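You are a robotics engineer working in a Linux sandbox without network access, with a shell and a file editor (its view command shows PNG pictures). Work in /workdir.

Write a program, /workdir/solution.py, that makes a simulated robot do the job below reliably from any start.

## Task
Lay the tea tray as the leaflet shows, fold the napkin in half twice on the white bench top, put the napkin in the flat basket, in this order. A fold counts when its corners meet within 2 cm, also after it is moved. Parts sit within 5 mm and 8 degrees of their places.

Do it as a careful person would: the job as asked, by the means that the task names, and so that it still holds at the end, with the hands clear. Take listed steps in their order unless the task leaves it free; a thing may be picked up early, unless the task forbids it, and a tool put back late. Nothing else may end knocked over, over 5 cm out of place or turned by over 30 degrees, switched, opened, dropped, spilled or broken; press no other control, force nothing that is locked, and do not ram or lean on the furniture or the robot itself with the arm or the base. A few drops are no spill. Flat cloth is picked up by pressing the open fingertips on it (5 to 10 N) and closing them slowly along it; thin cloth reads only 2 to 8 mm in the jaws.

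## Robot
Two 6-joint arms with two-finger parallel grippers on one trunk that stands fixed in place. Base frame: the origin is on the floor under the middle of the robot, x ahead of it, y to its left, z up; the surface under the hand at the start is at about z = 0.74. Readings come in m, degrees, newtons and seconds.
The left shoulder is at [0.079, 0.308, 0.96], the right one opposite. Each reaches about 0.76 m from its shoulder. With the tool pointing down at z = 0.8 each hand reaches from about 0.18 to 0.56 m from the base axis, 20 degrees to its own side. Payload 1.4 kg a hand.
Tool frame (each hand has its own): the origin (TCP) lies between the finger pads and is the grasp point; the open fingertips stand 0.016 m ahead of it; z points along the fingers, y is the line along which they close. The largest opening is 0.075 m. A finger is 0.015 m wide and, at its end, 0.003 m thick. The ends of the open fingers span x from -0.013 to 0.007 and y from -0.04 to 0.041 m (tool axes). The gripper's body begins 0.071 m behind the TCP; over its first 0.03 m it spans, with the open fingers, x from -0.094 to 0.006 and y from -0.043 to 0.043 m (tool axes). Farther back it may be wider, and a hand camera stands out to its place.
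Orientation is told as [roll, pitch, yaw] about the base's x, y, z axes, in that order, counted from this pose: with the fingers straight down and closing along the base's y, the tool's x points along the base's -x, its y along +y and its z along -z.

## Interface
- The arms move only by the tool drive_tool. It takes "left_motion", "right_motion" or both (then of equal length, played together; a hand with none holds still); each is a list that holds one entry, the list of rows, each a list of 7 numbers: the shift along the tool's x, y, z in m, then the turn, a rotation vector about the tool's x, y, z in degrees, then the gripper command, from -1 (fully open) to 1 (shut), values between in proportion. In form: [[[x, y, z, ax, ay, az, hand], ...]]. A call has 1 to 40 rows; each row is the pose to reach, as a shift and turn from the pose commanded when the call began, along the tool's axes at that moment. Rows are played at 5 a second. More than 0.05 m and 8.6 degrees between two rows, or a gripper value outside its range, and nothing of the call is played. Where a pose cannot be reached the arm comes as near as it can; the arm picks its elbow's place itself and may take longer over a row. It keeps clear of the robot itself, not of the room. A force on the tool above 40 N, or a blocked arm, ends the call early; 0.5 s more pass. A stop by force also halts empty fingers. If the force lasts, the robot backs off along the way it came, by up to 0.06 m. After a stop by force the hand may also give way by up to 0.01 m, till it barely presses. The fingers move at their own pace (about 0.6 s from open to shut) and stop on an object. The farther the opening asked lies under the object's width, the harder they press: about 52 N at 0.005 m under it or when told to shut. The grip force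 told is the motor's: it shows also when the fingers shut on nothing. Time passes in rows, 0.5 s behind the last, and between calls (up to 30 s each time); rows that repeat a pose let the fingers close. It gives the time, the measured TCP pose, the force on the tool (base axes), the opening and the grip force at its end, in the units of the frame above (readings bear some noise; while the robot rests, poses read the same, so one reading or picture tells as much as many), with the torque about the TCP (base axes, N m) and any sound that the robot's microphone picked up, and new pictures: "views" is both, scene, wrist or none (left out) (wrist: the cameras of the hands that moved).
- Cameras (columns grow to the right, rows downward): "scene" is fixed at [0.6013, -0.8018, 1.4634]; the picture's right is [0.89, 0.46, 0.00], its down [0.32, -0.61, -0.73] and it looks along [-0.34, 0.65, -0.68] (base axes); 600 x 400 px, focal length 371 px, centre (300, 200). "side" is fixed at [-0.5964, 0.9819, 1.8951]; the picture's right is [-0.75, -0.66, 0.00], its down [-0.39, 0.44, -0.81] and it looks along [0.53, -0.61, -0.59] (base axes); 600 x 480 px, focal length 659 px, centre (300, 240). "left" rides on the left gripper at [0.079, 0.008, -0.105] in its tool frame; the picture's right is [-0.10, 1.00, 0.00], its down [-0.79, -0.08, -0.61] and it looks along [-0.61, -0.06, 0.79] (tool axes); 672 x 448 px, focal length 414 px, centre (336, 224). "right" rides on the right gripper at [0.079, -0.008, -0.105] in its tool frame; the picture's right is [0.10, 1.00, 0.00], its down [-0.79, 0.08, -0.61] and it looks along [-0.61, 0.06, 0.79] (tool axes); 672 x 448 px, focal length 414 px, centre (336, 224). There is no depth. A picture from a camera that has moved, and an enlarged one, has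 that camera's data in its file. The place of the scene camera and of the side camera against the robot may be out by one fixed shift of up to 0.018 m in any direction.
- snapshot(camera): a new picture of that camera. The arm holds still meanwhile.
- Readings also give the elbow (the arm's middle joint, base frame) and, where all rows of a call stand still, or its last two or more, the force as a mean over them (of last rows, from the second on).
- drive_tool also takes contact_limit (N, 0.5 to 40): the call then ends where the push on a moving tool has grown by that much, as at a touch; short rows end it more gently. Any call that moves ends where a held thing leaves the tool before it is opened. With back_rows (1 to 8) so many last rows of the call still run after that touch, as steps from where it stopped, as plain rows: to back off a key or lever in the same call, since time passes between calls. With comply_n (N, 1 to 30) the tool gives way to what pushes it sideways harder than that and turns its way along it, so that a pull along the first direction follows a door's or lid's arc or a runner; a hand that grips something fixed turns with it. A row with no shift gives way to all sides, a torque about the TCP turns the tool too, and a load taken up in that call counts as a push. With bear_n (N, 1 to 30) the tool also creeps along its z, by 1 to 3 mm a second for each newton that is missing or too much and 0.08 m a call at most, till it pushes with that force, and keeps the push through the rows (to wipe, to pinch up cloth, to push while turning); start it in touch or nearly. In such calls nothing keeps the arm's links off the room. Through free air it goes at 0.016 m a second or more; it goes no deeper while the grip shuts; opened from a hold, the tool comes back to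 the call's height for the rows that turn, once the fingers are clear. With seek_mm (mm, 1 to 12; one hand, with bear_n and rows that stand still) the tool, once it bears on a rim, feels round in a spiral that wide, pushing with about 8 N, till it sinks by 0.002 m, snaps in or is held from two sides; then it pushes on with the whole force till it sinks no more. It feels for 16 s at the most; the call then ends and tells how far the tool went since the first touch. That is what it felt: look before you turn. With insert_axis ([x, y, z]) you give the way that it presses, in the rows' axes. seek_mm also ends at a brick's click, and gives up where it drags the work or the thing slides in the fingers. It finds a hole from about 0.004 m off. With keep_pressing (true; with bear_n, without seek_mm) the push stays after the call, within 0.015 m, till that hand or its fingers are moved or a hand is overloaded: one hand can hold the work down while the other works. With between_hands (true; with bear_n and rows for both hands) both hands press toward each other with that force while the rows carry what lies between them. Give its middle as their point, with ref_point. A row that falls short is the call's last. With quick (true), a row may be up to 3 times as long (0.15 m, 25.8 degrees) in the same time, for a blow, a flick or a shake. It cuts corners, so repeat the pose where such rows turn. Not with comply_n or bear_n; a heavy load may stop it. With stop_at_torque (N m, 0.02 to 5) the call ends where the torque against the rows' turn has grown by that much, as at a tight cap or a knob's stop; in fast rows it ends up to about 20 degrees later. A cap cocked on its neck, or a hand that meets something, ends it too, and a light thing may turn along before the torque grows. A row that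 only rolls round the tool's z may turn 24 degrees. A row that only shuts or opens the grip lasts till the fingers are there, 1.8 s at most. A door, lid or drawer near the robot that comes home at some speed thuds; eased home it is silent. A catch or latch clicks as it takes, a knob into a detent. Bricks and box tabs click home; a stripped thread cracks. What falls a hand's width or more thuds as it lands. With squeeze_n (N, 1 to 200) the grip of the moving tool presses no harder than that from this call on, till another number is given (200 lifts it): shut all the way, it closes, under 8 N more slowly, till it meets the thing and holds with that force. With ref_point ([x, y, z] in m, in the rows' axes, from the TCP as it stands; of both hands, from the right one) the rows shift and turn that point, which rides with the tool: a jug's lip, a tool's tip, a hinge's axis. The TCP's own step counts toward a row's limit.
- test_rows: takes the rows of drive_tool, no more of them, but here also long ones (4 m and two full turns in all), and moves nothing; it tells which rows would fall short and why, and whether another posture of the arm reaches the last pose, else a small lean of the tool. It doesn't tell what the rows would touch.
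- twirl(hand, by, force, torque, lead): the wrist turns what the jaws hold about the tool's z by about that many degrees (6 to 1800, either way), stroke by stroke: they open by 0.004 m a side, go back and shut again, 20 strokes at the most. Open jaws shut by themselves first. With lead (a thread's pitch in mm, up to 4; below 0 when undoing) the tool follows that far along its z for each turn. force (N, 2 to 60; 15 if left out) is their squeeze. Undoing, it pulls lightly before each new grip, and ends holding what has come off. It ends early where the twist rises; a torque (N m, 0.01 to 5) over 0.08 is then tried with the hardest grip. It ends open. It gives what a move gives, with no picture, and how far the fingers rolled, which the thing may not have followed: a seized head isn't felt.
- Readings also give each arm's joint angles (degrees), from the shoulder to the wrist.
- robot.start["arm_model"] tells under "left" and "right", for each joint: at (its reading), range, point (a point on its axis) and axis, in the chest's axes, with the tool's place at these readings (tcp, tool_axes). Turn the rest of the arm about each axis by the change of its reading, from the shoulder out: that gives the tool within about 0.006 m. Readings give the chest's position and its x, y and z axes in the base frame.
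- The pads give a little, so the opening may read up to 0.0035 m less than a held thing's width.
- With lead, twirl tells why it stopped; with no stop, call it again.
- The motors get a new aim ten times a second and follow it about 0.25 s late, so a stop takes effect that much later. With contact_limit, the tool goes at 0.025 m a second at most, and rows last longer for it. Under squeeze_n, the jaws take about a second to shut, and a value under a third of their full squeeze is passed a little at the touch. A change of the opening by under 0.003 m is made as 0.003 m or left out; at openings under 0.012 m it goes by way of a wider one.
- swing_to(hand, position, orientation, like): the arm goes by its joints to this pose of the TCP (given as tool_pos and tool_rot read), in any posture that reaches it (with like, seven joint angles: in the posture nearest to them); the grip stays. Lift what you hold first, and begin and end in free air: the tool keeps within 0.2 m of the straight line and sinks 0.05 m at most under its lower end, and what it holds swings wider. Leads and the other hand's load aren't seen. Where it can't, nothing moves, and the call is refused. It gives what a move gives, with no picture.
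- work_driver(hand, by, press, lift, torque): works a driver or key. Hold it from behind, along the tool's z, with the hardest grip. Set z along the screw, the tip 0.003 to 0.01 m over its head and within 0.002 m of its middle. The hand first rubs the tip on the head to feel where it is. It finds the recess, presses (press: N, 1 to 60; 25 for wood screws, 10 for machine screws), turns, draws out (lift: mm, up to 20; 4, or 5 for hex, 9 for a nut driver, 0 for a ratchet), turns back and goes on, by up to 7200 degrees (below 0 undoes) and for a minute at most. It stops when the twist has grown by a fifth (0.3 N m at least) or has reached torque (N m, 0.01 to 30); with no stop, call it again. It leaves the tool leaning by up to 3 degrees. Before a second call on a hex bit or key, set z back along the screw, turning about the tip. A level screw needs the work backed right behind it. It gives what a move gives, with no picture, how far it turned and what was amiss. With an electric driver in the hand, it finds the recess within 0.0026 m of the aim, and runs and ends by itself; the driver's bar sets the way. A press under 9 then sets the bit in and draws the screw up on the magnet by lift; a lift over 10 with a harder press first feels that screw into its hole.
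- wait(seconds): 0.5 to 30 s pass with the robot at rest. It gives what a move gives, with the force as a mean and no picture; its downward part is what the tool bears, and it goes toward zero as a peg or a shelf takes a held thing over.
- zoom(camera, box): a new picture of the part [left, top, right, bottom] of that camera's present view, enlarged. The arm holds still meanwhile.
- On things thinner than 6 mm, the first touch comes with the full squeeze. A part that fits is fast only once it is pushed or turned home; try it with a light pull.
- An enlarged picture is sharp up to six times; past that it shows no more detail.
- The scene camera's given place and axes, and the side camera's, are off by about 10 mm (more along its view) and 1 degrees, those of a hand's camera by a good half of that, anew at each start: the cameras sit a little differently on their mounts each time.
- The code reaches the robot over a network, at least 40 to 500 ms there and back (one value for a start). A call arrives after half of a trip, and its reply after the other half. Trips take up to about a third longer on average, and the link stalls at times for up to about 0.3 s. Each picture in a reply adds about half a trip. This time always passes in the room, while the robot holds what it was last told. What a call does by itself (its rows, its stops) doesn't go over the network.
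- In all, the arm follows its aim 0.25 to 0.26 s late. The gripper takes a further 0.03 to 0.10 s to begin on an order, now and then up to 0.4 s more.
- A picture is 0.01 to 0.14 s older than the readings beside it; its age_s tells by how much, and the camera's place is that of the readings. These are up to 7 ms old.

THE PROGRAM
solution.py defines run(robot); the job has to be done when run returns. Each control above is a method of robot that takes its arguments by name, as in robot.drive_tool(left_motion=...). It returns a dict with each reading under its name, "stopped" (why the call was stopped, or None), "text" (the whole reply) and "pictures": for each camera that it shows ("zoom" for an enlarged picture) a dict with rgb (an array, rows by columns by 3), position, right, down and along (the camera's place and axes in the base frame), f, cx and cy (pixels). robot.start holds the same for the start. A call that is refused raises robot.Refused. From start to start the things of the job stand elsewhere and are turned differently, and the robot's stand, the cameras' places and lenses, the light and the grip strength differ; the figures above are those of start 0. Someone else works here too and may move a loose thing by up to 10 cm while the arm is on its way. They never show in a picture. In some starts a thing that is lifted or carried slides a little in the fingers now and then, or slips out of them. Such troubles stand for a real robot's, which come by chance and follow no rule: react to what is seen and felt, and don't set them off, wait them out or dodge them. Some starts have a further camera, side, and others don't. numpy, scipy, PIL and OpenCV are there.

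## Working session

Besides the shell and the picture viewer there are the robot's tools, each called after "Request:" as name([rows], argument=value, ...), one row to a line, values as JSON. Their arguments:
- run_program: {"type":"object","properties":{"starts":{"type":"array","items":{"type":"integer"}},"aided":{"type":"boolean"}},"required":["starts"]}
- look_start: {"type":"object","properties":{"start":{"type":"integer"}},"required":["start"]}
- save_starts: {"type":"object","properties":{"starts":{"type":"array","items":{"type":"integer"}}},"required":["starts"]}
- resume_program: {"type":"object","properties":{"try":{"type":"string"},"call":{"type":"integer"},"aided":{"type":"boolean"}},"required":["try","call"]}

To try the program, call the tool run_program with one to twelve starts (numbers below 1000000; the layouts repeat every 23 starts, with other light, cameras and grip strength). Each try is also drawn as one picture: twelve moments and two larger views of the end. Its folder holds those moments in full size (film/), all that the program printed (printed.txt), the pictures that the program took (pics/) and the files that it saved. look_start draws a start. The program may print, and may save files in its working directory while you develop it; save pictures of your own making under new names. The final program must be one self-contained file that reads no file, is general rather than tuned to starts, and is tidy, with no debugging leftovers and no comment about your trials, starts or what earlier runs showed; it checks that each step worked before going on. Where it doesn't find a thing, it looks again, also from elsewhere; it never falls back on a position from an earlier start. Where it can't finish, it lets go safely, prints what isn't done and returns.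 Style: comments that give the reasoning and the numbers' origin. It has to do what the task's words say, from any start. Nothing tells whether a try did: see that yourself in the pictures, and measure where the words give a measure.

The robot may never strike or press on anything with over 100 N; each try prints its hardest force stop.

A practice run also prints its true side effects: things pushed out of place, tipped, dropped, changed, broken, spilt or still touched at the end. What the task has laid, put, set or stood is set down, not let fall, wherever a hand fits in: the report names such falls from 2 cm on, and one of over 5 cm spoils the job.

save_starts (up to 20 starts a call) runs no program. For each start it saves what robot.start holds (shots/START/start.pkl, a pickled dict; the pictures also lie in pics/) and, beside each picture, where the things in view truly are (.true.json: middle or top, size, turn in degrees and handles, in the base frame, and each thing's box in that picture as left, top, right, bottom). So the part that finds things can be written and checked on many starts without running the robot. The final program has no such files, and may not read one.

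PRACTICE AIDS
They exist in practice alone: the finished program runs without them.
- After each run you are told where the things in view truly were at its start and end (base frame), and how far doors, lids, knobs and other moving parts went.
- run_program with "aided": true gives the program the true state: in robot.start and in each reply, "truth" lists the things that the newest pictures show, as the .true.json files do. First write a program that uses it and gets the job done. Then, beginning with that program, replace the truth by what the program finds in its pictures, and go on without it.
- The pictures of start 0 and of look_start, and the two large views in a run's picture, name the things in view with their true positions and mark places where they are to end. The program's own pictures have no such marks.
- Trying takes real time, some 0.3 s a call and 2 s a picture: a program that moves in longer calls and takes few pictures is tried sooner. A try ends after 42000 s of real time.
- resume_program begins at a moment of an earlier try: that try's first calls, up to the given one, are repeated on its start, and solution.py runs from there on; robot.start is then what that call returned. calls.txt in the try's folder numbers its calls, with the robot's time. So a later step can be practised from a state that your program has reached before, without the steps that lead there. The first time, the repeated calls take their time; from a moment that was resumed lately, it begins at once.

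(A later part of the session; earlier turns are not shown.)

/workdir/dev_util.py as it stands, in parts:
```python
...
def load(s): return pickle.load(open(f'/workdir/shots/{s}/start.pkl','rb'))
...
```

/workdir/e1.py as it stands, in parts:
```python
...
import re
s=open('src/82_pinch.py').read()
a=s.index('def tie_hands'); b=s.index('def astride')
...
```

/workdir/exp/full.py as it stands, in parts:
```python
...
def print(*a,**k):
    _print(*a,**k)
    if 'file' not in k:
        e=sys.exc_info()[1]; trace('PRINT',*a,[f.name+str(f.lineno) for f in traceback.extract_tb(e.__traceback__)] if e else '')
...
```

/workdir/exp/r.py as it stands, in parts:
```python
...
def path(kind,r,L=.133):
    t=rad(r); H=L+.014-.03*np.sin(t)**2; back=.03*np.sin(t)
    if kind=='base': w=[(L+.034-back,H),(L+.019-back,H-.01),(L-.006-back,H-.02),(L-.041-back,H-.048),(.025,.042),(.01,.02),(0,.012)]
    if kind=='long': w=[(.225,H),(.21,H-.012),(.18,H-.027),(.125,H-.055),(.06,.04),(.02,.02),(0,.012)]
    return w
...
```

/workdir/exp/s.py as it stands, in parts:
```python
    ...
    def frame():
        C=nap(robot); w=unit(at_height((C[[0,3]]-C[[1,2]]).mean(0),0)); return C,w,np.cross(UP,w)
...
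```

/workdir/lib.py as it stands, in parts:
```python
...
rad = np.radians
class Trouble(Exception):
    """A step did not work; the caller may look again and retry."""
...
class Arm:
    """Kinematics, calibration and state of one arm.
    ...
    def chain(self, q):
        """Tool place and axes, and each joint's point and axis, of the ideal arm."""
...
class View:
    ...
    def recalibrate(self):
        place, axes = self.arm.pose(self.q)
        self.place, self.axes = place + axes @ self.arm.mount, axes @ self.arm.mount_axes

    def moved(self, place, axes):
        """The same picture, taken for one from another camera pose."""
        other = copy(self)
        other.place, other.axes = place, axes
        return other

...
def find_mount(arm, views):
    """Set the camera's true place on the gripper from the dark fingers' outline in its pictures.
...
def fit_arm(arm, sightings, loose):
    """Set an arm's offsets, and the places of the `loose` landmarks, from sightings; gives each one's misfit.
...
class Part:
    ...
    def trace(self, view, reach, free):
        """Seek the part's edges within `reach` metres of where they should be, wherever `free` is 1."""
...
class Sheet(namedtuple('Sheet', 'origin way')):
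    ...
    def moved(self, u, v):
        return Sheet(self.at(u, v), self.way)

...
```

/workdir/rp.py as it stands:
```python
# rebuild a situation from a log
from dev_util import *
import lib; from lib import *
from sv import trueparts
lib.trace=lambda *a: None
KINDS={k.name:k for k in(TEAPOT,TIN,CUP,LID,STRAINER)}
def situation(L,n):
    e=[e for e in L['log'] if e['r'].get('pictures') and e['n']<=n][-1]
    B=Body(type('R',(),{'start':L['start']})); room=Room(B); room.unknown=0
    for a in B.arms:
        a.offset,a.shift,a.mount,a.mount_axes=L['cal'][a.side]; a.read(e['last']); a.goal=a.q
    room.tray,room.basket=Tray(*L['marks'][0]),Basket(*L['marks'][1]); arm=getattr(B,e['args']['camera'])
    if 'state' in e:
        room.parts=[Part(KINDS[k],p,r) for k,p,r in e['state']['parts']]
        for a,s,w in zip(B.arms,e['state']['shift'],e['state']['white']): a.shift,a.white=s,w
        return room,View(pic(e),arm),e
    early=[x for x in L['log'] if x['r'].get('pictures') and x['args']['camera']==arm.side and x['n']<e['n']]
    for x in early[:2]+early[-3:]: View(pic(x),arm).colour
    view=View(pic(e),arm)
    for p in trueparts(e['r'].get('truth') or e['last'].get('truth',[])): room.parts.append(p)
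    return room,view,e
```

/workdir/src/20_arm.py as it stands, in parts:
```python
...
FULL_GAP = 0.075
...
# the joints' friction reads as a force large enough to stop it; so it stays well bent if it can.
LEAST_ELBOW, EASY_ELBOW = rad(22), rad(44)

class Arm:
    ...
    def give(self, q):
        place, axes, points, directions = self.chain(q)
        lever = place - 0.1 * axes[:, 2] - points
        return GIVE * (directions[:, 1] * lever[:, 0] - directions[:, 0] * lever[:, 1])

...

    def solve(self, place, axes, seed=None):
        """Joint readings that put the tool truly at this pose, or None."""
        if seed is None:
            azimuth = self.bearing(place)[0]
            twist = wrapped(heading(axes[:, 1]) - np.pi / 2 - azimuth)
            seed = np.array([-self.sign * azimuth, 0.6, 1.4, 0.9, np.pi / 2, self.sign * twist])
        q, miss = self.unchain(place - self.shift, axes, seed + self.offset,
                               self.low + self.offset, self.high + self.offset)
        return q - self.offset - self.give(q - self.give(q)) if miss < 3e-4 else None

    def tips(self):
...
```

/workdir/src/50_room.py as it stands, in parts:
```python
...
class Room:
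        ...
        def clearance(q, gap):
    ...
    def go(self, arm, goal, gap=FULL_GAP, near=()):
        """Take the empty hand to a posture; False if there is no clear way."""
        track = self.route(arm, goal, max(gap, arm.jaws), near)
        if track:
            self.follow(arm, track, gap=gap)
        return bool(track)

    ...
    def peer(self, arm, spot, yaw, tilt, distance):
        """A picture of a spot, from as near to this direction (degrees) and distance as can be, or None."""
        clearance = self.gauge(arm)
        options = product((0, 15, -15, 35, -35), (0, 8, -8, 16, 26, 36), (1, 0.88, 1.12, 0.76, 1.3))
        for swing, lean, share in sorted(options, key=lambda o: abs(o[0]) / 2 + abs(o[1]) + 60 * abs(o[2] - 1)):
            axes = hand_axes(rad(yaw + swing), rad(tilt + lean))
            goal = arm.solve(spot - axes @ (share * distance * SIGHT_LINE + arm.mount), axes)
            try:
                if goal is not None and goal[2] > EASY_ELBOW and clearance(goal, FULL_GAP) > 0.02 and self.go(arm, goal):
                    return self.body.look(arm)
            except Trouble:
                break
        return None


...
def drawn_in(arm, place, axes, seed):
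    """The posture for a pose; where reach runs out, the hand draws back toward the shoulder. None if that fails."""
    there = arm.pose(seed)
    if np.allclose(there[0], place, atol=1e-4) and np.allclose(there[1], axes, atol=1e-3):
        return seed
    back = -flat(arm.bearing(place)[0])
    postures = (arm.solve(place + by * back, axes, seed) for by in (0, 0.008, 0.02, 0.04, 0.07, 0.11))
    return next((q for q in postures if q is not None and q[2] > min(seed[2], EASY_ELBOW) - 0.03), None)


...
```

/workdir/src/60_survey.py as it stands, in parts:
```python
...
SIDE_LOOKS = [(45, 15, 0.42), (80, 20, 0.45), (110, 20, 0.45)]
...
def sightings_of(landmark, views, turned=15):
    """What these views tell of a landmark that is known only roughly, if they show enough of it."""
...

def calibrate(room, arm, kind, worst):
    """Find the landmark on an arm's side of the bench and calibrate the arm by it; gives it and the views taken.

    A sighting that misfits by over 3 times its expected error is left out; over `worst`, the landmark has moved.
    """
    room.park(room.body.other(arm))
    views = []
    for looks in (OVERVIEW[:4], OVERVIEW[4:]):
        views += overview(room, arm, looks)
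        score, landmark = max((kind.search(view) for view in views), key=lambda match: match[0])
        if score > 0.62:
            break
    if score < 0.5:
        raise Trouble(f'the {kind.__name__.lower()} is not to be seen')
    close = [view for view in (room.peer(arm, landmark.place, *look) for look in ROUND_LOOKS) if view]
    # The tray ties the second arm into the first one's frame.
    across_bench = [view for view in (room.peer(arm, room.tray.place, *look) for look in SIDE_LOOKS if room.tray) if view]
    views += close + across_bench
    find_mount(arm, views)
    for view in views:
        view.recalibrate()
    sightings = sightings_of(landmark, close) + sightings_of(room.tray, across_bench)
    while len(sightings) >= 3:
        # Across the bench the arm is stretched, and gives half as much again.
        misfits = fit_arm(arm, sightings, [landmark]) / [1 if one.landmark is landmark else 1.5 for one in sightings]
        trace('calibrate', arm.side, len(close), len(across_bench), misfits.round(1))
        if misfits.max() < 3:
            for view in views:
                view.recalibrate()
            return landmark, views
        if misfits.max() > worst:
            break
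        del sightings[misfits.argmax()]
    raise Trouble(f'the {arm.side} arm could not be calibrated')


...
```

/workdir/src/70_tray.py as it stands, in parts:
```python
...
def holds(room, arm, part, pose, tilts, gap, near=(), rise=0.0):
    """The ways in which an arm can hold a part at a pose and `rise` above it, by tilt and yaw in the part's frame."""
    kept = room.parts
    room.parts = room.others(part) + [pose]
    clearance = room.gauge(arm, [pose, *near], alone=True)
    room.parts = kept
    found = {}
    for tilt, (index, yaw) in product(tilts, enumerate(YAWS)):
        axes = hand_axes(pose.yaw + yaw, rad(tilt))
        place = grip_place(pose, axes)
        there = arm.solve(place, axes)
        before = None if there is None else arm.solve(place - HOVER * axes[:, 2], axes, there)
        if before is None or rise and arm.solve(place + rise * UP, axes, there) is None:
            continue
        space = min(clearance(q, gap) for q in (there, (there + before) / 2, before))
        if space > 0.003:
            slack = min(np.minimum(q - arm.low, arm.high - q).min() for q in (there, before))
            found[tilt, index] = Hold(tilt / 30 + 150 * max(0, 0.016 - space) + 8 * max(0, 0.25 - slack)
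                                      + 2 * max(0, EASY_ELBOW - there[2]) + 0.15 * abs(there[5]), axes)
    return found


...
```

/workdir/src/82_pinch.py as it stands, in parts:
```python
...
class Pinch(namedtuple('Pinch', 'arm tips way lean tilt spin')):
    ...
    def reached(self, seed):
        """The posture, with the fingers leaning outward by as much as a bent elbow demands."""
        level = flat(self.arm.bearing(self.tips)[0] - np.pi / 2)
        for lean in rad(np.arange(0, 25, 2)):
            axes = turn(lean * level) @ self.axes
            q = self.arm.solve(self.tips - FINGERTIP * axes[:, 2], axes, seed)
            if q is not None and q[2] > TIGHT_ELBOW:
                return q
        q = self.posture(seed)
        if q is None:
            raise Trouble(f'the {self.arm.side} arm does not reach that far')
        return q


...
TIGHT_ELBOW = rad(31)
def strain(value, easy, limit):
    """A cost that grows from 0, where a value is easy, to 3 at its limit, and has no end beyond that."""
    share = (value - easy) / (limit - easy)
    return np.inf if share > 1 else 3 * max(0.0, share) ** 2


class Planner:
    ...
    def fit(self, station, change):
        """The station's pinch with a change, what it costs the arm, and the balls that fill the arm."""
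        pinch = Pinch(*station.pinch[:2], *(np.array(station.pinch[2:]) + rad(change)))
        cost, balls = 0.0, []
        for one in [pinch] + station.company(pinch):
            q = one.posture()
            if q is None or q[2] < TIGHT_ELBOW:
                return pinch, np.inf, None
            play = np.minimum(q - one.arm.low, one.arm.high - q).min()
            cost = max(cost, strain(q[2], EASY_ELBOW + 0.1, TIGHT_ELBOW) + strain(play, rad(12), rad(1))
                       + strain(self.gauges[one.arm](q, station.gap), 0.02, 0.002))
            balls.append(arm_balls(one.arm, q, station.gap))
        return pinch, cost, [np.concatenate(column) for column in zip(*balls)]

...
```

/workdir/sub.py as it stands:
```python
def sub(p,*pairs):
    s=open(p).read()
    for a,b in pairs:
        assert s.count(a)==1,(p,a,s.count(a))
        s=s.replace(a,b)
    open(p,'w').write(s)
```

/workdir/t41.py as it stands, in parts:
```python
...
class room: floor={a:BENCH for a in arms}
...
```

```bash
cd /workdir; grep -l stretch *.py exp/*.py | head; ls -t t1*.py | head -8; cat $(grep -l "514\|stretch" t1*.py | tail -1); cat exp/devlog.py; cat sub.py; cat dr.sh
```

```text
lib.py
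solution.py
t114.py
t113.py
t112.py
t111.py
t110.py
t109.py
t108.py
t107.py
import pickle, time
class Logged:
    """dev only: records every call"""
    def __init__(s,robot):
        s.__dict__.update(r=robot,start=robot.start,Refused=robot.Refused,log=[],tag='',last=robot.start,truth={})
    def __getattr__(s,n):
        f=getattr(s.r,n)
        def call(**k):
            r=f(**k)
            if 'clock' in r: s.last=r
            rec={a:b for a,b in r.items() if a!='pictures'}
            rec['pictures']={c:dict({a:b for a,b in p.items() if a!='rgb'},png=cv2.imencode('.png',np.asarray(p['rgb']))[1]) for c,p in r.get('pictures',{}).items()}
            s.log.append(dict(n=len(s.log)+1,call=n,args=k,tag=s.tag,r=rec))
            room=globals().get('ROOM',[None])[0]
            if room and n=='snapshot': s.log[-1]['state']=dict(parts=[(p.kind.name,p.place,p.axes) for p in room.parts],shift=[a.shift for a in room.body.arms],white=[a.white for a in room.body.arms],marks=[t and (*t.place[:2],t.yaw) for t in (room.tray,room.basket)])
            return r
        return call
    def extra(s): return [l for l in s.last['text'].split('\n') if not l.startswith(('left_','right_','chest','clock','left joints','right joints'))]
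    def save(s,**k): pickle.dump(dict(start=s.start,log=s.log,**k),open('log.pkl','wb'))
LOG=[None]
def trace(*a):
    r=LOG[0]; print(len(r.log) if r else '',*[np.array2string(x,precision=3,suppress_small=True,separator=',').replace(' ','') if isinstance(x,np.ndarray) else x for x in a],file=TRACE)
    if r and a[0] in('HOP',): r.tag=a[1]
import sys,io
TRACE=open('trace.txt','w',buffering=1)

def save_room(robot,room):
    robot.save(cal={a.side:(a.offset,a.shift,a.mount,a.mount_axes) for a in room.body.arms},marks=[t and (*t.place[:2],t.yaw) for t in (room.tray,room.basket)])
def sub(p,*pairs):
    s=open(p).read()
    for a,b in pairs:
        assert s.count(a)==1,(p,a,s.count(a))
        s=s.replace(a,b)
    open(p,'w').write(s)
#!/bin/bash
(timeout ${T:-400} python3 dry.py $1 > /tmp/d1 2>&1 &  timeout ${T:-400} python3 dry.py $2 > /tmp/d2 2>&1; wait); cat /tmp/d1 /tmp/d2 | cut -c1-330
```

```bash
cd /workdir; cat src/30_view.py src/35_calibrate.py
```

```text
# ---------------------------------------------------------------- pictures

class View:
    """A hand camera's picture; its pose follows the arm's calibration."""

    def __init__(self, picture, arm):
        self.rgb = np.asarray(picture['rgb'])[..., :3]
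        self.f, self.centre = picture['f'], np.array([picture['cx'], picture['cy']])
        self.size = np.array(self.rgb.shape[1::-1])
        self.place = np.array(picture['position'], float)
        self.axes = squared_up(np.array([picture['right'], picture['down'], picture['along']]).T)
        self.arm, self.source = arm, self
        tool = self.axes @ turn(MOUNTS[arm.side][1]).T
        self.q, self.gap = arm.joints_read_at(self.place - tool @ MOUNTS[arm.side][0], tool), arm.gap
        self.recalibrate()

    def recalibrate(self):
        place, axes = self.arm.pose(self.q)
        self.place, self.axes = place + axes @ self.arm.mount, axes @ self.arm.mount_axes

    def moved(self, place, axes):
        """The same picture, taken for one from another camera pose."""
        other = copy(self)
        other.place, other.axes = place, axes
        return other

    def without(self, parts, margin=6):
        """The same picture with these parts, and so many pixels round them, counted as hidden."""
        other = self.moved(self.place, self.axes)
        other.clear = self.clear.copy()
        for part in parts:
            other.clear[cv2.dilate(part.mask(self), np.ones((2 * margin + 1,) * 2)) > 0] = 0
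        return other

    def changed(self, change):
        return self.moved(self.place + change[:3], turn(change[3:]) @ self.axes)

    def pixels(self, points):
        local = (np.asarray(points) - self.place) @ self.axes
        return self.centre + self.f * local[..., :2] / np.maximum(local[..., 2:], 1e-3)

    def edge(self, points, ways, outward):
        """Pixels of points on edges that run along `ways`, and the edges' outward normals in the picture."""
        pixels = self.pixels(points)
        normals = unit(self.pixels(points + 1e-4 * ways) - pixels + 1e-12)[:, ::-1] * [1, -1]
        return pixels, normals * np.sign(((self.pixels(points + 1e-4 * outward) - pixels) * normals).sum(axis=1))[:, None]

    def rays(self, pixels):
        local = (np.asarray(pixels, float) - self.centre) / self.f
        return np.concatenate([local, np.ones_like(local[..., :1])], axis=-1) @ self.axes.T

    def on_level(self, pixels, z):
        rays = self.rays(pixels)
        return self.place + rays * (z - self.place[2]) / np.minimum(rays[..., 2:], -1e-3)

    def inside(self, pixels, margin=2):
        return ((pixels > margin) & (pixels < self.size - margin)).all(axis=-1)

    @cached_property
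    def clear(self):
        """1 where the picture shows the room, 0 where the camera's own gripper is in the way."""
        mask = np.ones(self.rgb.shape[:2], np.uint8)
        outlines = finger_pixels(self, self.arm.mount, self.arm.mount_axes, FINGER_SHADOW)
        for outline in outlines:
            cv2.fillPoly(mask, [np.round(outline).astype(np.int32)], 0)
        mask[int(outlines[:, 0, 1].min()) - 45:] = 0
        return cv2.erode(mask, np.ones((5, 5), np.uint8)).astype(np.float32)

    def shows(self, pixels, margin=2):
        return self.inside(pixels, margin) & (sample(self.clear, pixels) > 0.99)

    @cached_property
    def white(self):
        """The colour of the white bench in this picture."""
        pixels = grid_over([2, 2], self.size, 4)
        spots = self.on_level(pixels, BENCH)
        on_bench = (spots[..., 0] > 0.2) & (spots[..., 0] < 0.85) & (abs(spots[..., 1]) < 0.75) & self.shows(pixels)
        some = sample(self.rgb, pixels)[on_bench].astype(np.float32) + 2
        grey = some[(some.min(axis=1) > 0.8 * some.max(axis=1)) & (some[:, 1] > 0.45 * self.arm.white[1])]
        if len(grey) > 500:
            # Where the bench is overexposed it tells nothing of the cast, which then stays as it was.
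            bench = grey[grey[:, 1] >= np.percentile(grey[:, 1], 50)]
            unclipped = bench[bench.max(axis=1) < 252]
            cast = np.median(unclipped, axis=0) if len(unclipped) > 200 else self.arm.white
            self.arm.white = cast * np.median(bench[:, 1]) / cast[1]
        return self.arm.white

    @property
    def colour(self):
        return balanced(self.source)

    def from_above(self, image, grid, z):
        """An image of this view, redrawn on a grid of places (..., 2) at height z; 0 where unseen."""
        pixels = self.pixels(np.concatenate([grid, np.full(grid.shape[:-1] + (1,), z)], axis=-1))
        return sample(image * self.clear, pixels) * self.inside(pixels)


@lru_cache(maxsize=3)
def balanced(view):
    """A picture with its cast and exposure taken out: the white bench is about (1, 1, 1)."""
    return np.minimum((view.rgb.astype(np.float32) + 2) / view.white, 257 / view.white.max())


def grid_over(low, high, step):
    return np.stack(np.meshgrid(np.arange(low[0], high[0], step), np.arange(low[1], high[1], step),
                                indexing='ij'), axis=-1)


def ramp(values, zero, one):
    return np.clip((values - zero) / (one - zero), 0, 1).astype(np.float32)


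def sample(image, pixels):
    """Image values at sub-pixel places; the last axis is the colour, if there is one."""
    where = np.asarray(pixels, np.float32).reshape(-1, pixels.shape[-2], 2) - 0.5
    values = cv2.remap(image, where, None, cv2.INTER_LINEAR, borderMode=cv2.BORDER_REPLICATE)
    return values.reshape(pixels.shape[:-1] + image.shape[2:])


def peak_of(curves):
    """Sub-sample place and height of each row's highest point."""
    rows = np.arange(len(curves))
    best = curves[:, 1:-1].argmax(axis=1) + 1
    a, b, c = curves[rows, best - 1], curves[rows, best], curves[rows, best + 1]
    return best + np.clip(0.5 * (a - c) / np.minimum(a - 2 * b + c, -1e-9), -0.5, 0.5), b


def across(pixels, normals, reach):
    """Half-pixel steps along the normals, and the places that they lead to."""
    steps = np.arange(-reach, reach + 0.25, 0.5)
    return steps, pixels[:, None] + normals[:, None] * steps[:, None]


# ---------------------------------------------------------------- calibration

# The edge of a finger as its own camera sees it (tool frame, y from the finger's inner face):
# up the far side, across the tip, down the near side.
FINGER_EDGE = np.array([[-0.0478, 0.0020, -0.0332], [-0.0179, 0.0001, 0.0012], [-0.0054, 0.0002, 0.0155],
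                        [0.0049, 0.0001, 0.0154], [0.0057, 0.0027, 0.0161], [0.0069, 0.0069, -0.0132],
                        [0.0083, 0.0212, -0.0509]])
FINGER_SHADOW = np.vstack([FINGER_EDGE, [[0.009, 0.026, -0.066], [-0.02, 0.026, -0.075], [-0.06, 0.002, -0.06]]])

# The tray's rings in its own frame (x, y, radius of the 6 mm wide band's middle), from the
# leaflet's view from above: teapot, tin, three cups.
RINGS = np.array([[-0.045, 0.035, 0.0376], [0.075, 0.050, 0.0271],
                  [-0.075, -0.058, 0.0246], [0.0, -0.058, 0.0246], [0.075, -0.058, 0.0246]])
RING_LEVEL = BENCH + 0.012
TRAY_FLOOR, TRAY_RIM = BENCH + 0.008, BENCH + 0.016
TRAY_HALF = np.array([0.12, 0.10])
BASKET_HALF, BASKET_FLOOR, BASKET_RIM = 0.0955, BENCH + 0.004, BENCH + 0.028
SEARCH_STEP = 0.004

Sighting = namedtuple('Sighting', 'view landmark seen weights')


def finger_pixels(view, mount, mount_axes, shape=FINGER_EDGE):
    both = np.array([shape * [1, side, 1] + [0, side * view.gap / 2, 0] for side in (1, -1)])
    local = (both - mount) @ mount_axes
    return view.centre + view.f * local[..., :2] / local[..., 2:]


def find_mount(arm, views):
    """Set the camera's true place on the gripper from the dark fingers' outline in its pictures.

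    The views must have the same opening. Each pixel's brightest value among them is used,
    so that the fingers stand out wherever some picture has a light ground behind them.
    """
    bright = np.max([view.rgb.astype(np.float32).mean(axis=2) for view in views], axis=0)
    counts = [8, 4, 3, 2, 6, 12]
    piece = np.repeat(np.arange(6), counts)
    share = np.concatenate([0.05 + 0.9 * (np.arange(n) + 0.5) / n for n in counts])[:, None]
    mount, mount_axes = np.array(MOUNTS[arm.side][0]), turn(MOUNTS[arm.side][1])

    def outline(change):
        corners = finger_pixels(views[0], mount + change[:3], turn(change[3:]) @ mount_axes)
        way = corners[:, piece + 1] - corners[:, piece]
        normals = unit(way)[..., ::-1] * [[[1, -1]], [[-1, 1]]]
        return (corners[:, piece] + way * share).reshape(-1, 2), normals.reshape(-1, 2)

    def contrast(change):
        pixels, normals = outline(change)
        outer, inner = sample(bright, np.array([pixels + 6 * normals, pixels - 6 * normals])) + 8
        return np.clip(np.log(outer / inner), -0.3, 0.7).mean()

    sideways = np.arange(-0.016, 0.017, 0.002)
    change = max((np.r_[mount_axes @ [x, y, z], 0, 0, 0] for x in sideways for y in sideways
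                  for z in np.arange(-0.016, 0.017, 0.004)), key=contrast)
    for reach in (9, 6, 4, 3):
        pixels, normals = outline(change)
        steps, places = across(pixels, normals, reach)
        values = sample(bright, places)
        at, rise = peak_of((values[:, 3:] - values[:, :-3]) / values.max(axis=1, keepdims=True))
        edges = pixels + normals * (steps[0] + 0.5 * at + 0.75)[:, None]
        good = (rise > 0.12) & (values[:, :3].mean(axis=1) < 0.7 * values[:, -3:].mean(axis=1)) & (pixels[:, 1] < 360)

        def misfit(x):
            p, n = outline(x)
            return np.r_[((edges - p) * n).sum(axis=1)[good] / 0.4, x[:3] / 0.005, x[3:] / 0.007]
        fit = least_squares(misfit, change, loss='soft_l1', x_scale=0.001)
        change = fit.x
    if (abs(fit.fun[:-6]) < 2).sum() < 40:
        raise Trouble(f'the {arm.side} fingers are not clear in their camera')
    arm.mount, arm.mount_axes = mount + change[:3], turn(change[3:]) @ mount_axes


class Landmark:
    """A rigid thing lying on the bench, by which a camera can tell where it is."""
    level = BENCH

    def __init__(self, x, y, yaw):
        self.place, self.yaw = np.array([x, y, self.level]), yaw
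        self.axes = about_z(yaw)

    def local(self, points):
        return (points - self.place) @ self.axes

    def sight(self, view, leeway=np.repeat([0.03, 0.08], 3)):
        """The camera's pose in this thing's frame, and the weights of its six errors."""
        seen = view.moved(self.local(view.place), self.axes.T @ view.axes)
        change = self.rough_change(seen, leeway)
        for reach in self.reaches:
            seen = seen.changed(change)
            misses = self.measure(seen, reach)
            fit = least_squares(lambda x: np.r_[misses(seen.changed(x)), x / leeway], np.zeros(6),
                                loss='soft_l1', x_scale=0.01)
            change = fit.x
        if np.median(abs(fit.fun[:-6])) > 0.8:
            raise Trouble('the landmark does not fit')
        # The joints' play (0.6 mm, 0.15 degrees) comes on top of what the picture leaves open.
        spread = np.linalg.inv(fit.jac.T @ fit.jac) + np.diag(np.repeat([0.0006, 0.0026], 3) ** 2)
        return Sighting(view, self, seen.changed(change), np.linalg.inv(np.linalg.cholesky(spread)))

    @classmethod
    def best_match(cls, grid, yaws, scales, score_for):
        """The highest of score_for(places of a kernel in the thing's frame) over the grid, and the thing there."""
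        around = grid_over([-0.16, -0.16], [0.161, 0.161], SEARCH_STEP)
        best = (-1.0, None)
        for yaw in rad(yaws):
            for scale in scales:
                score = sum(cv2.filter2D(image, -1, (part / part.sum()).astype(np.float32), borderType=0)
                            for image, part in score_for(around @ about_z(yaw)[:2, :2] / scale))
                at = np.unravel_index(score.argmax(), score.shape)
                if score[at] > best[0]:
                    best = (float(score[at]), cls(*grid[at], yaw))
        return best


def goldness(view):
    red, green, blue = np.moveaxis(view.colour, -1, 0)
    return np.maximum(0, np.minimum(green - blue, 2.2 * (green - 0.55 * red)))


def off_rings(points):
    """Signed distance of tray-frame points from the nearest ring's middle line."""
    misses = np.linalg.norm(points[..., None, :2] - RINGS[:, :2], axis=-1) - RINGS[:, 2]
    return np.take_along_axis(misses, abs(misses).argmin(axis=-1)[..., None], -1)[..., 0]


class Tray(Landmark):
    level, reaches = RING_LEVEL, (0.009, 0.007, 0.007)

    def ring(self, index):
        """The spot on the tray's floor in the middle of a ring."""
        return at_height(self.place + self.axes @ [*RINGS[index, :2], 0], TRAY_FLOOR)

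    @classmethod
    def search(cls, view, yaws=range(0, 360, 5)):
        """Best match of gold rings on a dark ground in this view: (score up to 1, tray)."""
        grid = grid_over([0.0, -0.4], [0.8, 0.9], SEARCH_STEP)
        gold = ramp(goldness(view), 0.08, 0.2)
        dark = ramp(view.colour.max(axis=2), 0.75, 0.5) * (1 - gold)
        gold, dark = (view.from_above(image, grid, RING_LEVEL) for image in (gold, dark))
        gold_nearby = cv2.GaussianBlur(cv2.dilate(gold, np.ones((2, 2))), (0, 0), 0.8)

        def score_for(local):
            miss = abs(off_rings(local))
            return ((0.65 * gold_nearby, miss < 0.003),
                    (0.35 * dark - 0.8 * gold, (miss > 0.010) & (abs(local) < TRAY_HALF - 0.006).all(axis=-1)))
        return cls.best_match(grid, yaws, (0.93, 1.0, 1.07), score_for)

    @staticmethod
    def rough_change(seen, leeway):
        gold = np.argwhere((goldness(seen) > 0.14) & (seen.clear > 0))[:, ::-1] + 0.5
        gold = gold[abs(off_rings(seen.on_level(gold, 0))) < 0.016]
        if len(gold) < 150:
            raise Trouble('no rings in view')
        gold = gold[::len(gold) // 600 + 1]
        return least_squares(lambda x: np.r_[off_rings(seen.changed(x).on_level(gold, 0)) / 0.003, x / leeway],
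                             np.zeros(6), loss='cauchy', x_scale=0.01).x

    @staticmethod
    def measure(seen, reach):
        """Find the rings' middle lines; gives the function that tells a camera pose's misfit to them."""
        angles = np.arange(48) * np.pi / 24
        rings = np.repeat(RINGS, 48, axis=0)
        outward = np.tile(np.c_[np.cos(angles), np.sin(angles), 0 * angles], (5, 1))
        middles = rings * [1, 1, 0] + outward * rings[:, 2:]
        steps = np.arange(-reach, reach + 1e-6, 0.0003)
        pixels = seen.pixels(middles[:, None] + outward[:, None] * steps[:, None])
        shown = seen.shows(pixels)
        gold = sample(goldness(seen), pixels) * shown
        top = gold.max(axis=1, keepdims=True) + 1e-6
        band = ramp(gold / top, 0.35, 0.65)
        width, middle = band.sum(axis=1) * 0.0003, (band * steps).sum(axis=1) / (band.sum(axis=1) + 1e-6)
        ends = (sample(seen.colour.max(axis=2), pixels) * shown)[:, [0, -1]].max(axis=1)
        whole = (shown | (abs(steps - middle[:, None]) > width[:, None] / 2 + 0.0006)).all(axis=1)
        good = whole & (top[:, 0] > 0.1) & (band[:, [0, -1]].max(axis=1) == 0) & (width > 0.004) & (width < 0.009) & (ends < 0.8)
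        if good.sum() < 12:
            raise Trouble('too little of the rings in view')
        found, rings = seen.pixels(middles + outward * middle[:, None])[good], rings[good]
        return lambda view: (np.linalg.norm((view.on_level(found, 0) - rings)[:, :2], axis=1) - rings[:, 2]) / 0.0005


class Basket(Landmark):
    reaches = (22, 10, 5, 3)

    @classmethod
    def search(cls, view, yaws=range(-45, 45, 5)):
        """Best match of a tan square in this view: (score up to 1, basket)."""
        grid = grid_over([0.0, -0.9], [0.8, 0.5], SEARCH_STEP)
        tan = view.from_above(ramp(goldness(view) / view.colour.max(axis=2), 0.12, 0.22), grid, BENCH + 0.016)

        def score_for(local):
            out = abs(local).max(axis=-1) - BASKET_HALF
            return (tan, out < 0), (-0.7 * tan, (out > 0.008) & (out < 0.024))
        return cls.best_match(grid, yaws, (1.05,), score_for)

    @staticmethod
    def rough_change(seen, leeway):
        return np.zeros(6)

    @staticmethod
    def measure(seen, reach):
        """Find the outline of the overhanging rim; seen from outside, that is its lower edge, 4 mm down."""
        outward = np.repeat([flat(angle) for angle in np.arange(4) * np.pi / 2], 30, axis=0)
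        way = cross(UP, outward)
        points = outward * BASKET_HALF + way * np.tile(np.linspace(-0.08, 0.08, 30), 4)[:, None]
        points[:, 2] = BASKET_RIM - BENCH - 0.004 * (outward @ seen.place > BASKET_HALF)
        pixels, normals = seen.edge(points, way, outward)
        steps, places = across(pixels, normals, reach + 2)
        tan = sample(goldness(seen), places)
        beyond = np.maximum.accumulate(tan[:, ::-1], axis=1)[:, ::-1]
        at, drop = peak_of(np.where(beyond[:, 4:] < 0.6 * tan[:, :-4].max(axis=1, keepdims=True),
                                    tan[:, :-4] - tan[:, 4:], 0))
        good = (drop > 0.05) & seen.shows(places).all(axis=1)
        if (good.reshape(4, -1).sum(axis=1) >= 8).sum() < 3:
            raise Trouble('too little of the basket in view')
        found = pixels + normals * (steps[0] + 0.5 * at + 1)[:, None]
        return lambda view: ((view.pixels(points) - found) * normals).sum(axis=1)[good] / 0.7


def fit_arm(arm, sightings, loose):
    """Set an arm's offsets, and the places of the `loose` landmarks, from sightings; gives each one's misfit.

    Only the wrist may be far off. The first arm also fixes the common frame, by leaving
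    its hand, in the middle of its workspace, where the readings put it.
    """
    usual = np.array([0.0, 0.3, 1.6, 1.2, np.pi / 2, 0.0])
    usual_place = arm.chain(usual)[0]
    before = [np.r_[thing.place[:2], thing.yaw] for thing in loose]

    def misfit(x):
        arm.offset, arm.shift = x[:6], x[6:9]
        for thing, was, change in zip(loose, before, x[9:].reshape(-1, 3)):
            thing.__init__(*(was + change))
        errors = []
        for view, thing, seen, weights in sightings:
            view.recalibrate()
            errors.append(weights @ np.r_[thing.local(view.place) - seen.place,
                                          turn_of(thing.axes.T @ view.axes @ seen.axes.T)])
        return np.r_[np.concatenate(errors), x[:6] / rad([0.3, 0.3, 0.3, 6, 6, 6]),
                     (arm.pose(usual)[0] - usual_place) / 0.01, x[9:] / 0.3]
    fit = least_squares(misfit, np.r_[arm.offset, arm.shift, np.zeros(3 * len(loose))],
                        x_scale=0.01, loss='soft_l1', f_scale=2)
    return np.sqrt((misfit(fit.x)[:6 * len(sightings)].reshape(-1, 6) ** 2).mean(axis=1))
```

```bash
cd /workdir; cat t114.py | head -40; cat > /tmp/g.py <<'E'
import sys,pickle; sys.path.insert(0,'/workdir')
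from lib import *
s=pickle.load(open('/workdir/shots/0/start.pkl','rb'))
a=Arm(s,'left')
np.set_printoptions(precision=4,suppress=True)
print(a.points, a.axes, np.degrees(a.low),np.degrees(a.high))
for e in (14,18,22,27,31,44,60,90,120):
    q=np.array([0,.6,rad(e),.9,1.57,0]); P=a.chain(q)[2]
    d=np.linalg.norm(P[3]-P[1]); print(e,d, 14+2*np.degrees(np.arccos(min(1,d/.5162))), np.linalg.norm(P[2]-P[1]),np.linalg.norm(P[3]-P[2]))
E
python3 /tmp/g.py; ls; ls tries | tail -30
```

```text
from rp import *
import glob,re
rows=[]
for d in sorted(glob.glob('runs/04[24]_start*')):
    try: L=loadlog(d[5:])
    except Exception: continue
    ns=[(int(m[1]),m[2]) for m in(re.match(r'(\d+) look (\w+)',l) for l in open(d+'/trace.txt')) if m]
    E={e['n']:e for e in L['log']}
    for n,kind in ns:
        e=E[n]; s=e['args'].get('camera')
        if not s or e['last'][s+'_joint angles'][3]>(70 if L['cal'][s][1][0]>.012 else 46): continue
        room,view,e=situation(L,n); a=view.arm
        P=[p for p in trueparts(e['r']['truth']) if p.kind.name==kind and p.place[2]<.745]
        if not P: continue
        p=min(P,key=lambda p:np.linalg.norm(view.pixels(p.middle)-[336,140]))
        found=search_parts(p.kind,view,p.place-.075,p.place+.075,BENCH)+[p.fitted(view,standing(p.kind,.012,.004),reach=.012)]
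        f=max(found,key=lambda f:f.score); rad_=flat(a.bearing(p.place)[0])
        pts=a.true_chain(view.q)[2]; ax=a.chain(view.q+a.offset)[3][1]; w=pts[3]-(pts[1]-a.shift); w0=pts[3]-pts[1]
        perp=lambda w:np.linalg.norm(w-ax*(ax@w))
        rows.append((round(perp(w)*1e3),round(perp(w0)*1e3),d[-3:],n,s[0],round(np.degrees(view.q[2])),round(a.shift@rad_*1e3),round((f.place-p.place)@rad_*1e3),round(f.score,1)))
for r in sorted(rows): print(*r)
for q in(14,22,31,44,55,62): 
    pts=a.chain(rad([0,40,q,60,90,0]))[2]; w=pts[3]-pts[1]; print(q,round(np.hypot(w[0],w[2])*1e3,1))
[[0.06   0.3    0.919 ]
 [0.0785 0.3075 0.9599]
 [0.1051 0.3183 1.2223]
 [0.3377 0.4129 1.1987]
 [0.3742 0.4278 1.1247]
 [0.3375 0.4132 1.0894]] [[ 0.      0.     -1.    ]
 [-0.3766  0.9264  0.    ]
 [-0.3766  0.9264  0.    ]
 [-0.3766  0.9264  0.    ]
 [ 0.9264  0.3766 -0.0006]
 [ 0.0048 -0.0102  0.9999]] [-145.5  -85.5   22.   -85.5    4.5 -115.5] [170.5 115.5 172.5  85.5 175.5 115.5]
14 0.5161730090247671 15.17184401565811 0.2639658311221362 0.2522080093890752
18 0.5158264616408595 18.359657999978186 0.2639658311221363 0.2522080093890754
22 0.514851786240734 22.283856612974326 0.2639658311221362 0.25220800938907545
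27 0.5127520217492993 27.252045606451468 0.26396583112213634 0.25220800938907545
31 0.5103695721968048 31.239253740222786 0.263965831122136 0.2522080093890755
44 0.49835479892281837 44.2188892140024 0.263965831122136 0.25220800938907534
60 0.47480067373950674 60.20632721161353 0.2639658311221359 0.25220800938907545
90 0.40624507264406956 90.18948897147675 0.2639658311221359 0.25220800938907545
120 0.31004439744694046 120.17016167776869 0.26396583112213595 0.2522080093890754
build.sh
cal1.py
cal2.py
cal3.py
cal4.py
caldata.pkl
caldata2.pkl
chk.py
crop.py
dev_util.py
dr.sh
dry.py
e1.py
e2.py
exp
fake.py
fing.pkl
fing.py
fr.py
lay.py
leaf.pkl
lib.py
mk.sh
old
pics
rp.py
runs
seq.py
sh.py
shapes.pkl
shots
show.py
shp.py
shpfit.py
shut.py
solution.py
src
start0
stops.py
sub.py
sv.py
t1.py
t10.py
t100.py
t101.py
t102.py
t103.py
t104.py
t105.py
t106.py
t107.py
t108.py
t109.py
t11.py
t110.py
t111.py
t112.py
t113.py
t114.py
t12.py
t13.py
t14.py
t15.py
t16.py
t17.py
t18.py
t19.py
t2.py
t20.py
t21.py
t22.py
t23.py
t24.py
t25.py
t26.py
t27.py
t28.py
t29.py
t3.py
t30.py
t31.py
t32.py
t33.py
t34.py
t35.py
t36.py
t4.py
t40.py
t41.py
t42.py
t43.py
t44.py
t45.py
t46.py
t47.py
t48.py
t49.py
t5.py
t50.py
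t51.py
t52.py
t53.py
t54.py
t55.py
t56.py
t57.py
t58.py
t59.py
t6.py
t60.py
t61.py
t62.py
t63.py
t64.py
t65.py
t66.py
t67.py
t68.py
t69.py
t7.py
t70.py
t71.py
t72.py
t73.py
t74.py
t75.py
t76.py
t77.py
t8.py
t80.py
t81.py
t82.py
t83.py
t84.py
t85.py
t86.py
t9.py
t90.py
t91.py
t92.py
t93.py
t94.py
t95.py
t96.py
t97.py
t98.py
t99.py
tr.sh
v
vw.pyls: cannot access 'tries': No such file or directory
```

```bash
cd /workdir; cp -r src old/src_046; cat > /tmp/e.py <<'E'
import sys; sys.path.insert(0,'/workdir')
from sub import sub
sub('src/20_arm.py',
("LEAST_ELBOW, EASY_ELBOW = rad(22), rad(44)","STRAIGHT_ELBOW, LEAST_ELBOW, EASY_ELBOW = rad([14, 27, 44])"),
("""    def solve(self, place, axes, seed=None):
""",'''    def elbow(self, q):
        """The elbow's bend: as it reads or, if that is less, as the stretch to the wrist's true place has it."""
        shoulder, elbow, wrist = self.chain(q + self.offset)[2][1:4]
        stretch, upper, fore = np.linalg.norm([wrist + self.shift - shoulder, elbow - shoulder, wrist - elbow], axis=1)
        return min(q[2], STRAIGHT_ELBOW + 2 * np.arccos(min(1.0, stretch / (upper + fore))))

    def solve(self, place, axes, seed=None):
'''),
("""        return q - self.offset - self.give(q - self.give(q)) if miss < 3e-4 else None
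""","""        if miss > 3e-4:
            return None
        q = q - self.offset - self.give(q - self.give(q))
        return q if self.elbow(q) > LEAST_ELBOW else None
"""))
sub('src/50_room.py',
("goal is not None and goal[2] > EASY_ELBOW and clearance(goal, FULL_GAP) > 0.02 and self.go(arm, goal):",
 "goal is not None and arm.elbow(goal) > EASY_ELBOW and clearance(goal, FULL_GAP) > 0.02 and self.go(arm, goal):"),
("q is not None and q[2] > min(seed[2], EASY_ELBOW) - 0.03), None)","q is not None and arm.elbow(q) > min(arm.elbow(seed), EASY_ELBOW) - 0.03), None)"))
sub('src/70_tray.py',
("EASY_ELBOW - there[2])","EASY_ELBOW - arm.elbow(there))"),
("q is not None and q[2] > TIGHT_ELBOW","q is not None and arm.elbow(q) > TIGHT_ELBOW"))
sub('src/82_pinch.py',
("q is not None and q[2] > TIGHT_ELBOW","q is not None and self.arm.elbow(q) > TIGHT_ELBOW"),
("""            if q is None or q[2] < TIGHT_ELBOW:
""","""            elbow = 0.0 if q is None else one.arm.elbow(q)
            if elbow < TIGHT_ELBOW:
"""),
("strain(q[2], EASY_ELBOW + 0.1","strain(elbow, EASY_ELBOW + 0.1"))
sub('src/60_survey.py',
('''def calibrate(room, arm, kind, worst):
    """Find the landmark on an arm's side of the bench and calibrate the arm by it; gives it and the views taken.

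    A sighting that misfits by over 3 times its expected error is left out; over `worst`, the landmark has moved.
    """
''','''def fit_agreeing(arm, sightings, landmark, worst):
    """Calibrate an arm, leaving out sightings that misfit by over 3 times their expected error.

    One that misfits by over `worst` shows that a landmark has been moved.
    """
    while len(sightings) >= 3:
        # Across the bench the arm is stretched, and gives half as much again.
        misfits = fit_arm(arm, sightings, [landmark]) / [1 if one.landmark is landmark else 1.5 for one in sightings]
        misfits[[arm.elbow(one.view.q) < LEAST_ELBOW for one in sightings]] = 3
        trace('calibrate', arm.side, misfits.round(1))
        if misfits.max() < 3:
            return
        if misfits.max() > worst:
            break
        del sightings[misfits.argmax()]
    raise Trouble(f'the {arm.side} arm could not be calibrated')


def calibrate(room, arm, kind, worst):
    """Find the landmark on an arm's side of the bench and calibrate the arm by it; gives it and the views taken."""
'''),
('''    # The tray ties the second arm into the first one's frame.
    across_bench = [view for view in (room.peer(arm, room.tray.place, *look) for look in SIDE_LOOKS if room.tray) if view]
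    views += close + across_bench
    find_mount(arm, views)
    for view in views:
        view.recalibrate()
    sightings = sightings_of(landmark, close) + sightings_of(room.tray, across_bench)
    while len(sightings) >= 3:
        # Across the bench the arm is stretched, and gives half as much again.
        misfits = fit_arm(arm, sightings, [landmark]) / [1 if one.landmark is landmark else 1.5 for one in sightings]
        trace('calibrate', arm.side, len(close), len(across_bench), misfits.round(1))
        if misfits.max() < 3:
            for view in views:
                view.recalibrate()
            return landmark, views
        if misfits.max() > worst:
            break
        del sightings[misfits.argmax()]
    raise Trouble(f'the {arm.side} arm could not be calibrated')
''','''    views += close
    find_mount(arm, views)
    for view in views:
        view.recalibrate()
    sightings = sightings_of(landmark, close)
    fit_agreeing(arm, sightings, landmark, worst)
    if room.tray:
        # The tray ties the second arm into the first one's frame.
        across_bench = [view for view in (room.peer(arm, room.tray.place, *look) for look in SIDE_LOOKS) if view]
        fit_agreeing(arm, sightings + sightings_of(room.tray, across_bench), landmark, worst)
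        views += across_bench
    for view in views:
        view.recalibrate()
    # Where the arm turns out to have been at full stretch, its camera was not where the readings put it.
    return landmark, [view for view in views if arm.elbow(view.q) > LEAST_ELBOW]
'''))
E
python3 /tmp/e.py; grep -n "\[2\] *[<>]\|q\[2\]" src/*.py | grep -v "place\[2\]"; cat runs/044_start248/trace.txt | cut -c1-220 | head -150
```

```text
src/20_arm.py:109:        return min(q[2], STRAIGHT_ELBOW + 2 * np.arccos(min(1.0, stretch / (upper + fore))))
src/70_tray.py:377:    trace('hook', lean, (arm.tips() - pinch.tips) * 1e3, arm.force, np.degrees(arm.q[2]))
0 ===== survey clock 0 real 0
37 calibrate left 7 0 [1.,1.7,1.7,1.,1.5,1.6,1.7]
66 calibrate right 7 3 [1.3,0.8,2.,1.,1.7,1.,1.7,0.8,1.5,2.1]
69 LANDMARK Tray [1.8,-0.7,0.4] -0.1
69 leaflet 0.53654224 [0.72,-0.14,0.74]
69 ===== tray clock 188 real 583
69 HOP teapot left True 1.3 [0.382,0.199,0.748] [(-261, 0), (35, 0)]
71 look teapot 0.85 [-4.9,0.8,-4.3]
74 look teapot 0.8 [0.6,0.5,2.]
79 grip teapot 0.0578 [0.1,-0.5,1.8]
81 load 0.84 [-0.3,-2.7,-1.1] [0.2,1.4,-0.3]
83 load 0.94 [-0.,-0.3,0.3] [-0.,0.1,-0.4]
83 ring [-1.6,0.2,-2.3] 
88 load 0.96 [0.5,-0.2,-0.2] [-0.,0.1,-0.1]
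88 ring unseen
92 before [0.9,-0.3,11.2]
95 down [0.5,-0.6,1.4] [-0.1,-0.1,0.5]
98 ring unseen
100 ring [2.1,-1.3,-0.9] 
100 CHECK teapot 0.94 [-2.6,-0.9,1.9] 0.0 0.8
100 HOP strainer right False 1.6 [0.29,-0.1,0.74] [(-15, 16), (45, 16)]
103 look strainer 0.84 [3.7,0.2,-4.1]
105 look strainer 0.83 [0.9,-0.4,0.6]
110 grip strainer 0.0575 [3.8,-1.1,4.]
112 load 0.85 [0.5,0.1,0.8] [-0.6,-0.3,-0.]
114 load 0.87 [-0.6,0.6,0.4] [0.2,0.2,-0.]
116 before [0.5,-0.5,9.4]
118 down [-0.3,0.4,0.9] [0.1,-0.2,0.8]
120 HOP strainer left True 0.6 [0.38,0.198,0.781] [(-60, 0), (-45, 0)]
123 look strainer 0.85 [-1.5,-10.9,5.]
127 look strainer 0.93 [-0.1,-1.1,0.6]
129 grip strainer 0.0568 [-0.,0.9,-4.8]
131 load 0.93 [-1.8,-0.7,-1.] [-2.2,1.2,-0.]
133 load 0.85 [-0.1,-1.1,-0.1] [-1.2,1.1,0.]
133 host 0.79 [2.2,-0.7,-1.3]
138 load 0.86 [-0.1,-0.6,0.3] [-0.6,0.7,-0.]
138 host 0.78 [0.8,-2.2,0.2]
142 before [0.5,-0.1,39.2]
146 down [0.3,-0.5,9.9] [-0.3,1.6,1.5]
149 host 1.0 [1.3,-2.3,0.1]
149 CHECK strainer 1.0 [1.4,0.5,-0.6] 0.2 0.0
154 look lid 0.98 [-2.,-3.8,-11.3]
160 hook 58 [1.015,-1.293,0.482] [-3.7,1.7,3.9] 51.61233695138341
161 drawn [1.851,-0.366,1.362] [6.5,-2.4,-0.3]
170 LANDMARK Tray [1.9,-0.7,0.3] -0.1
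173 look lid 0.95 [5.9,7.,2.1]
176 look teapot 0.67 [1.,0.7,0.7]
176 HOP lid right False 4.5 [0.29,-0.1,0.74] [(-15, 40), (75, 40)]
179 look lid 1.0 [-6.2,3.2,-5.5]
182 look lid 0.8 [1.4,-0.7,0.5]
185 grip lid 0.0148 [1.4,-0.3,1.4]
187 load 0.72 [0.,0.7,1.1] [-0.1,1.,0.]
189 load 0.89 [0.4,0.3,0.8] [0.3,-0.1,-0.]
192 before [0.3,-0.1,10.4]
196 down [0.6,1.2,0.9] [0.3,-0.8,2.4]
198 HOP lid left True 0.8 [0.382,0.199,0.811] [(-60, 0), (-15, 0)]
201 look lid 0.97 [-0.4,-9.3,5.8]
203 look lid 1.0 [-0.2,-1.,0.4]
205 grip lid 0.0148 [-0.4,1.2,-3.]
207 load 1.0 [-0.1,-0.5,-1.4] [-1.1,0.2,0.]
209 load 0.88 [-0.1,-0.2,-0.1] [-0.6,0.9,0.]
209 host 0.9 [0.8,0.5,-2.9]
213 load 0.84 [0.,0.,0.6] [-0.3,1.,0.]
213 host 0.87 [0.7,-1.3,-3.1]
215 before [-0.6,0.1,12.8]
219 down [0.3,-1.,2.3] [3.1,-0.4,2.7]
222 host 0.93 [0.4,-1.1,-0.6]
222 CHECK lid 0.73 [1.4,-0.7,-0.5] 1.2 0.0
222 HOP tin left True 0.7 [0.41,0.081,0.748] [(14, 0), (-70, 0)]
224 look tin 0.58 [3.,-6.,-1.6]
227 look tin 0.62 [-0.3,-0.3,-1.1]
229 grip tin 0.0445 [-1.3,-1.1,-3.1]
231 load 0.79 [0.5,-0.3,-8.4] [-1.3,13.1,-0.]
233 load 0.7 [0.7,0.7,0.9] [-1.6,-1.4,0.]
233 ring [-0.7,-4.7,0.3] 
238 load 0.71 [0.4,-0.,-0.3] [-0.,-0.5,-0.]
238 ring [-0.7,-4.6,0.6] 
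242 before [-2.8,1.7,7.6]
246 down [-0.2,-0.4,1.5] [0.6,0.4,-0.4]
249 ring [0.6,-1.7,2.1] 
251 CHECK tin 0.91 [-1.,0.9,-0.3] 0.0 2.5
251 HOP cup left True 4.0 [0.287,0.219,0.748] [(-1, 24), (-31, 24)]
253 look cup 0.78 [9.7,-2.4,3.7]
256 STOP stopped in row 1 (left hand): the force on the tool passed its limit at 40 N (the readings are from after the stop); the commanded pose is now the measured one
257 look cup 0.09 [23.9,-0.6,-2.2]
257 PRINT Trying again: the cup is not where it was. ['bring1874', 'pick_up1635']
263 LANDMARK Tray [1.3,-0.3,1.1] -0.0
265 look cup 0.77 [-10.2,1.9,-12.5]
265 HOP cup left True 3.8 [0.287,0.219,0.748] [(0, 24), (-30, 24)]
267 look cup 0.35 [27.2,-0.8,8.4]
267 PRINT Trying again: the cup is not where it was. ['bring1874', 'pick_up1628']
273 LANDMARK Tray [1.9,-0.4,1.4] -0.2
275 look cup 0.95 [8.6,1.,-3.2]
275 HOP cup left False 2.7 [0.47,0.41,0.74] [(15, 32), (15, 32)]
277 look cup 0.71 [-7.2,-4.1,-9.6]
279 look cup 0.71 [-4.7,-2.7,5.4]
284 grip cup 0.0542 [-4.9,0.,-6.1]
286 load 0.75 [0.9,-0.5,0.5] [0.,1.8,-0.]
288 load 0.75 [-0.1,-0.4,0.7] [0.2,-1.3,0.]
291 before [0.1,-0.2,9.3]
295 down [1.2,-0.5,0.8] [0.2,0.4,1.7]
297 HOP cup left True 0.6 [0.287,0.219,0.748] [(15, 0), (-15, 0)]
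299 look cup 0.66 [1.6,-0.4,-7.6]
302 look cup 0.62 [0.6,-0.6,2.7]
307 grip cup 0.0541 [0.5,0.3,-1.5]
309 load 0.71 [-1.,-1.3,3.7] [-0.7,0.1,0.]
311 load 0.99 [0.9,-0.2,-0.2] [0.1,-0.3,-0.]
311 ring [2.1,-1.1,-0.3] 
316 load 0.97 [-0.2,0.4,-0.2] [1.,0.3,0.]
316 ring [1.2,-1.1,-0.6] 
320 before [-0.,-0.2,9.8]
323 down [0.5,0.4,0.3] [-0.1,-0.6,0.4]
326 ring [2.7,-0.4,-1.1] 
326 CHECK cup 0.88 [0.1,0.1,1.6] 0.0 0.0
326 HOP cup right True 1.8 [0.295,0.145,0.748] [(-1, 16), (74, 16)]
329 look cup 0.77 [4.3,-1.5,-6.3]
331 look cup 0.91 [-1.3,0.1,3.5]
334 grip cup 0.0538 [4.,0.2,0.4]
336 load 0.88 [-0.9,0.8,1.1] [-0.5,0.2,0.]
338 load 0.97 [0.4,1.3,0.1] [-0.1,0.2,-0.]
338 ring [-0.9,5.3,1.1] 
343 load 0.92 [-0.2,2.2,2.] [0.4,0.,0.]
343 ring [0.3,5.2,1.9] 
347 before [-0.3,-1.,10.1]
351 down [-0.2,0.3,2.2] [0.9,0.9,1.]
354 ring [2.2,3.9,1.7] bare
354 CHECK cup 0.94 [-0.8,2.4,2.1] 0.0 0.0
354 HOP cup right False 3.4 [0.29,-0.1,0.74] [(-1, 40), (59, 40)]
356 look cup 0.73 [-2.,-2.7,-8.]
360 look cup 0.84 [0.1,0.8,1.4]
363 grip cup 0.0536 [0.4,-0.2,0.4]
365 load 0.93 [-1.,0.8,2.1] [-0.5,2.2,0.]
367 load 0.83 [-0.,-0.1,-0.] [-0.1,-0.2,0.]
370 before [-0.,-0.2,10.]
372 down [-0.2,0.5,-0.] [-0.9,-0.8,2.5]
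374 HOP cup left True 0.6 [0.302,0.07,0.748] [(-60, 0), (-45, 0)]
377 look cup 0.63 [-0.1,-6.6,4.]
381 look cup 0.7 [0.9,-0.6,2.]
386 grip cup 0.0549 [0.9,-0.,2.2]
388 load 0.74 [-1.6,0.2,-0.7] [-0.6,0.6,0.]
390 load 0.99 [0.3,-0.2,-0.9] [0.1,-0.2,-0.]
390 ring [1.5,-5.1,-1.6] 
394 load 0.94 [0.2,-0.4,-0.2] [-0.1,0.1,-0.]
394 ring [0.2,-5.2,-1.5] 
395 before [0.5,-0.4,9.5]
399 down [2.,-1.8,1.8] [-2.5,0.8,2.8]
402 ring unseen
404 ring [0.3,-6.5,-2.1] 
404 CHECK cup 0.91 [4.1,-1.3,0.] 0.0 0.0
404 HOP cup left True 0.6 [0.302,0.07,0.748] [(-46, 0), (-46, 0)]
```

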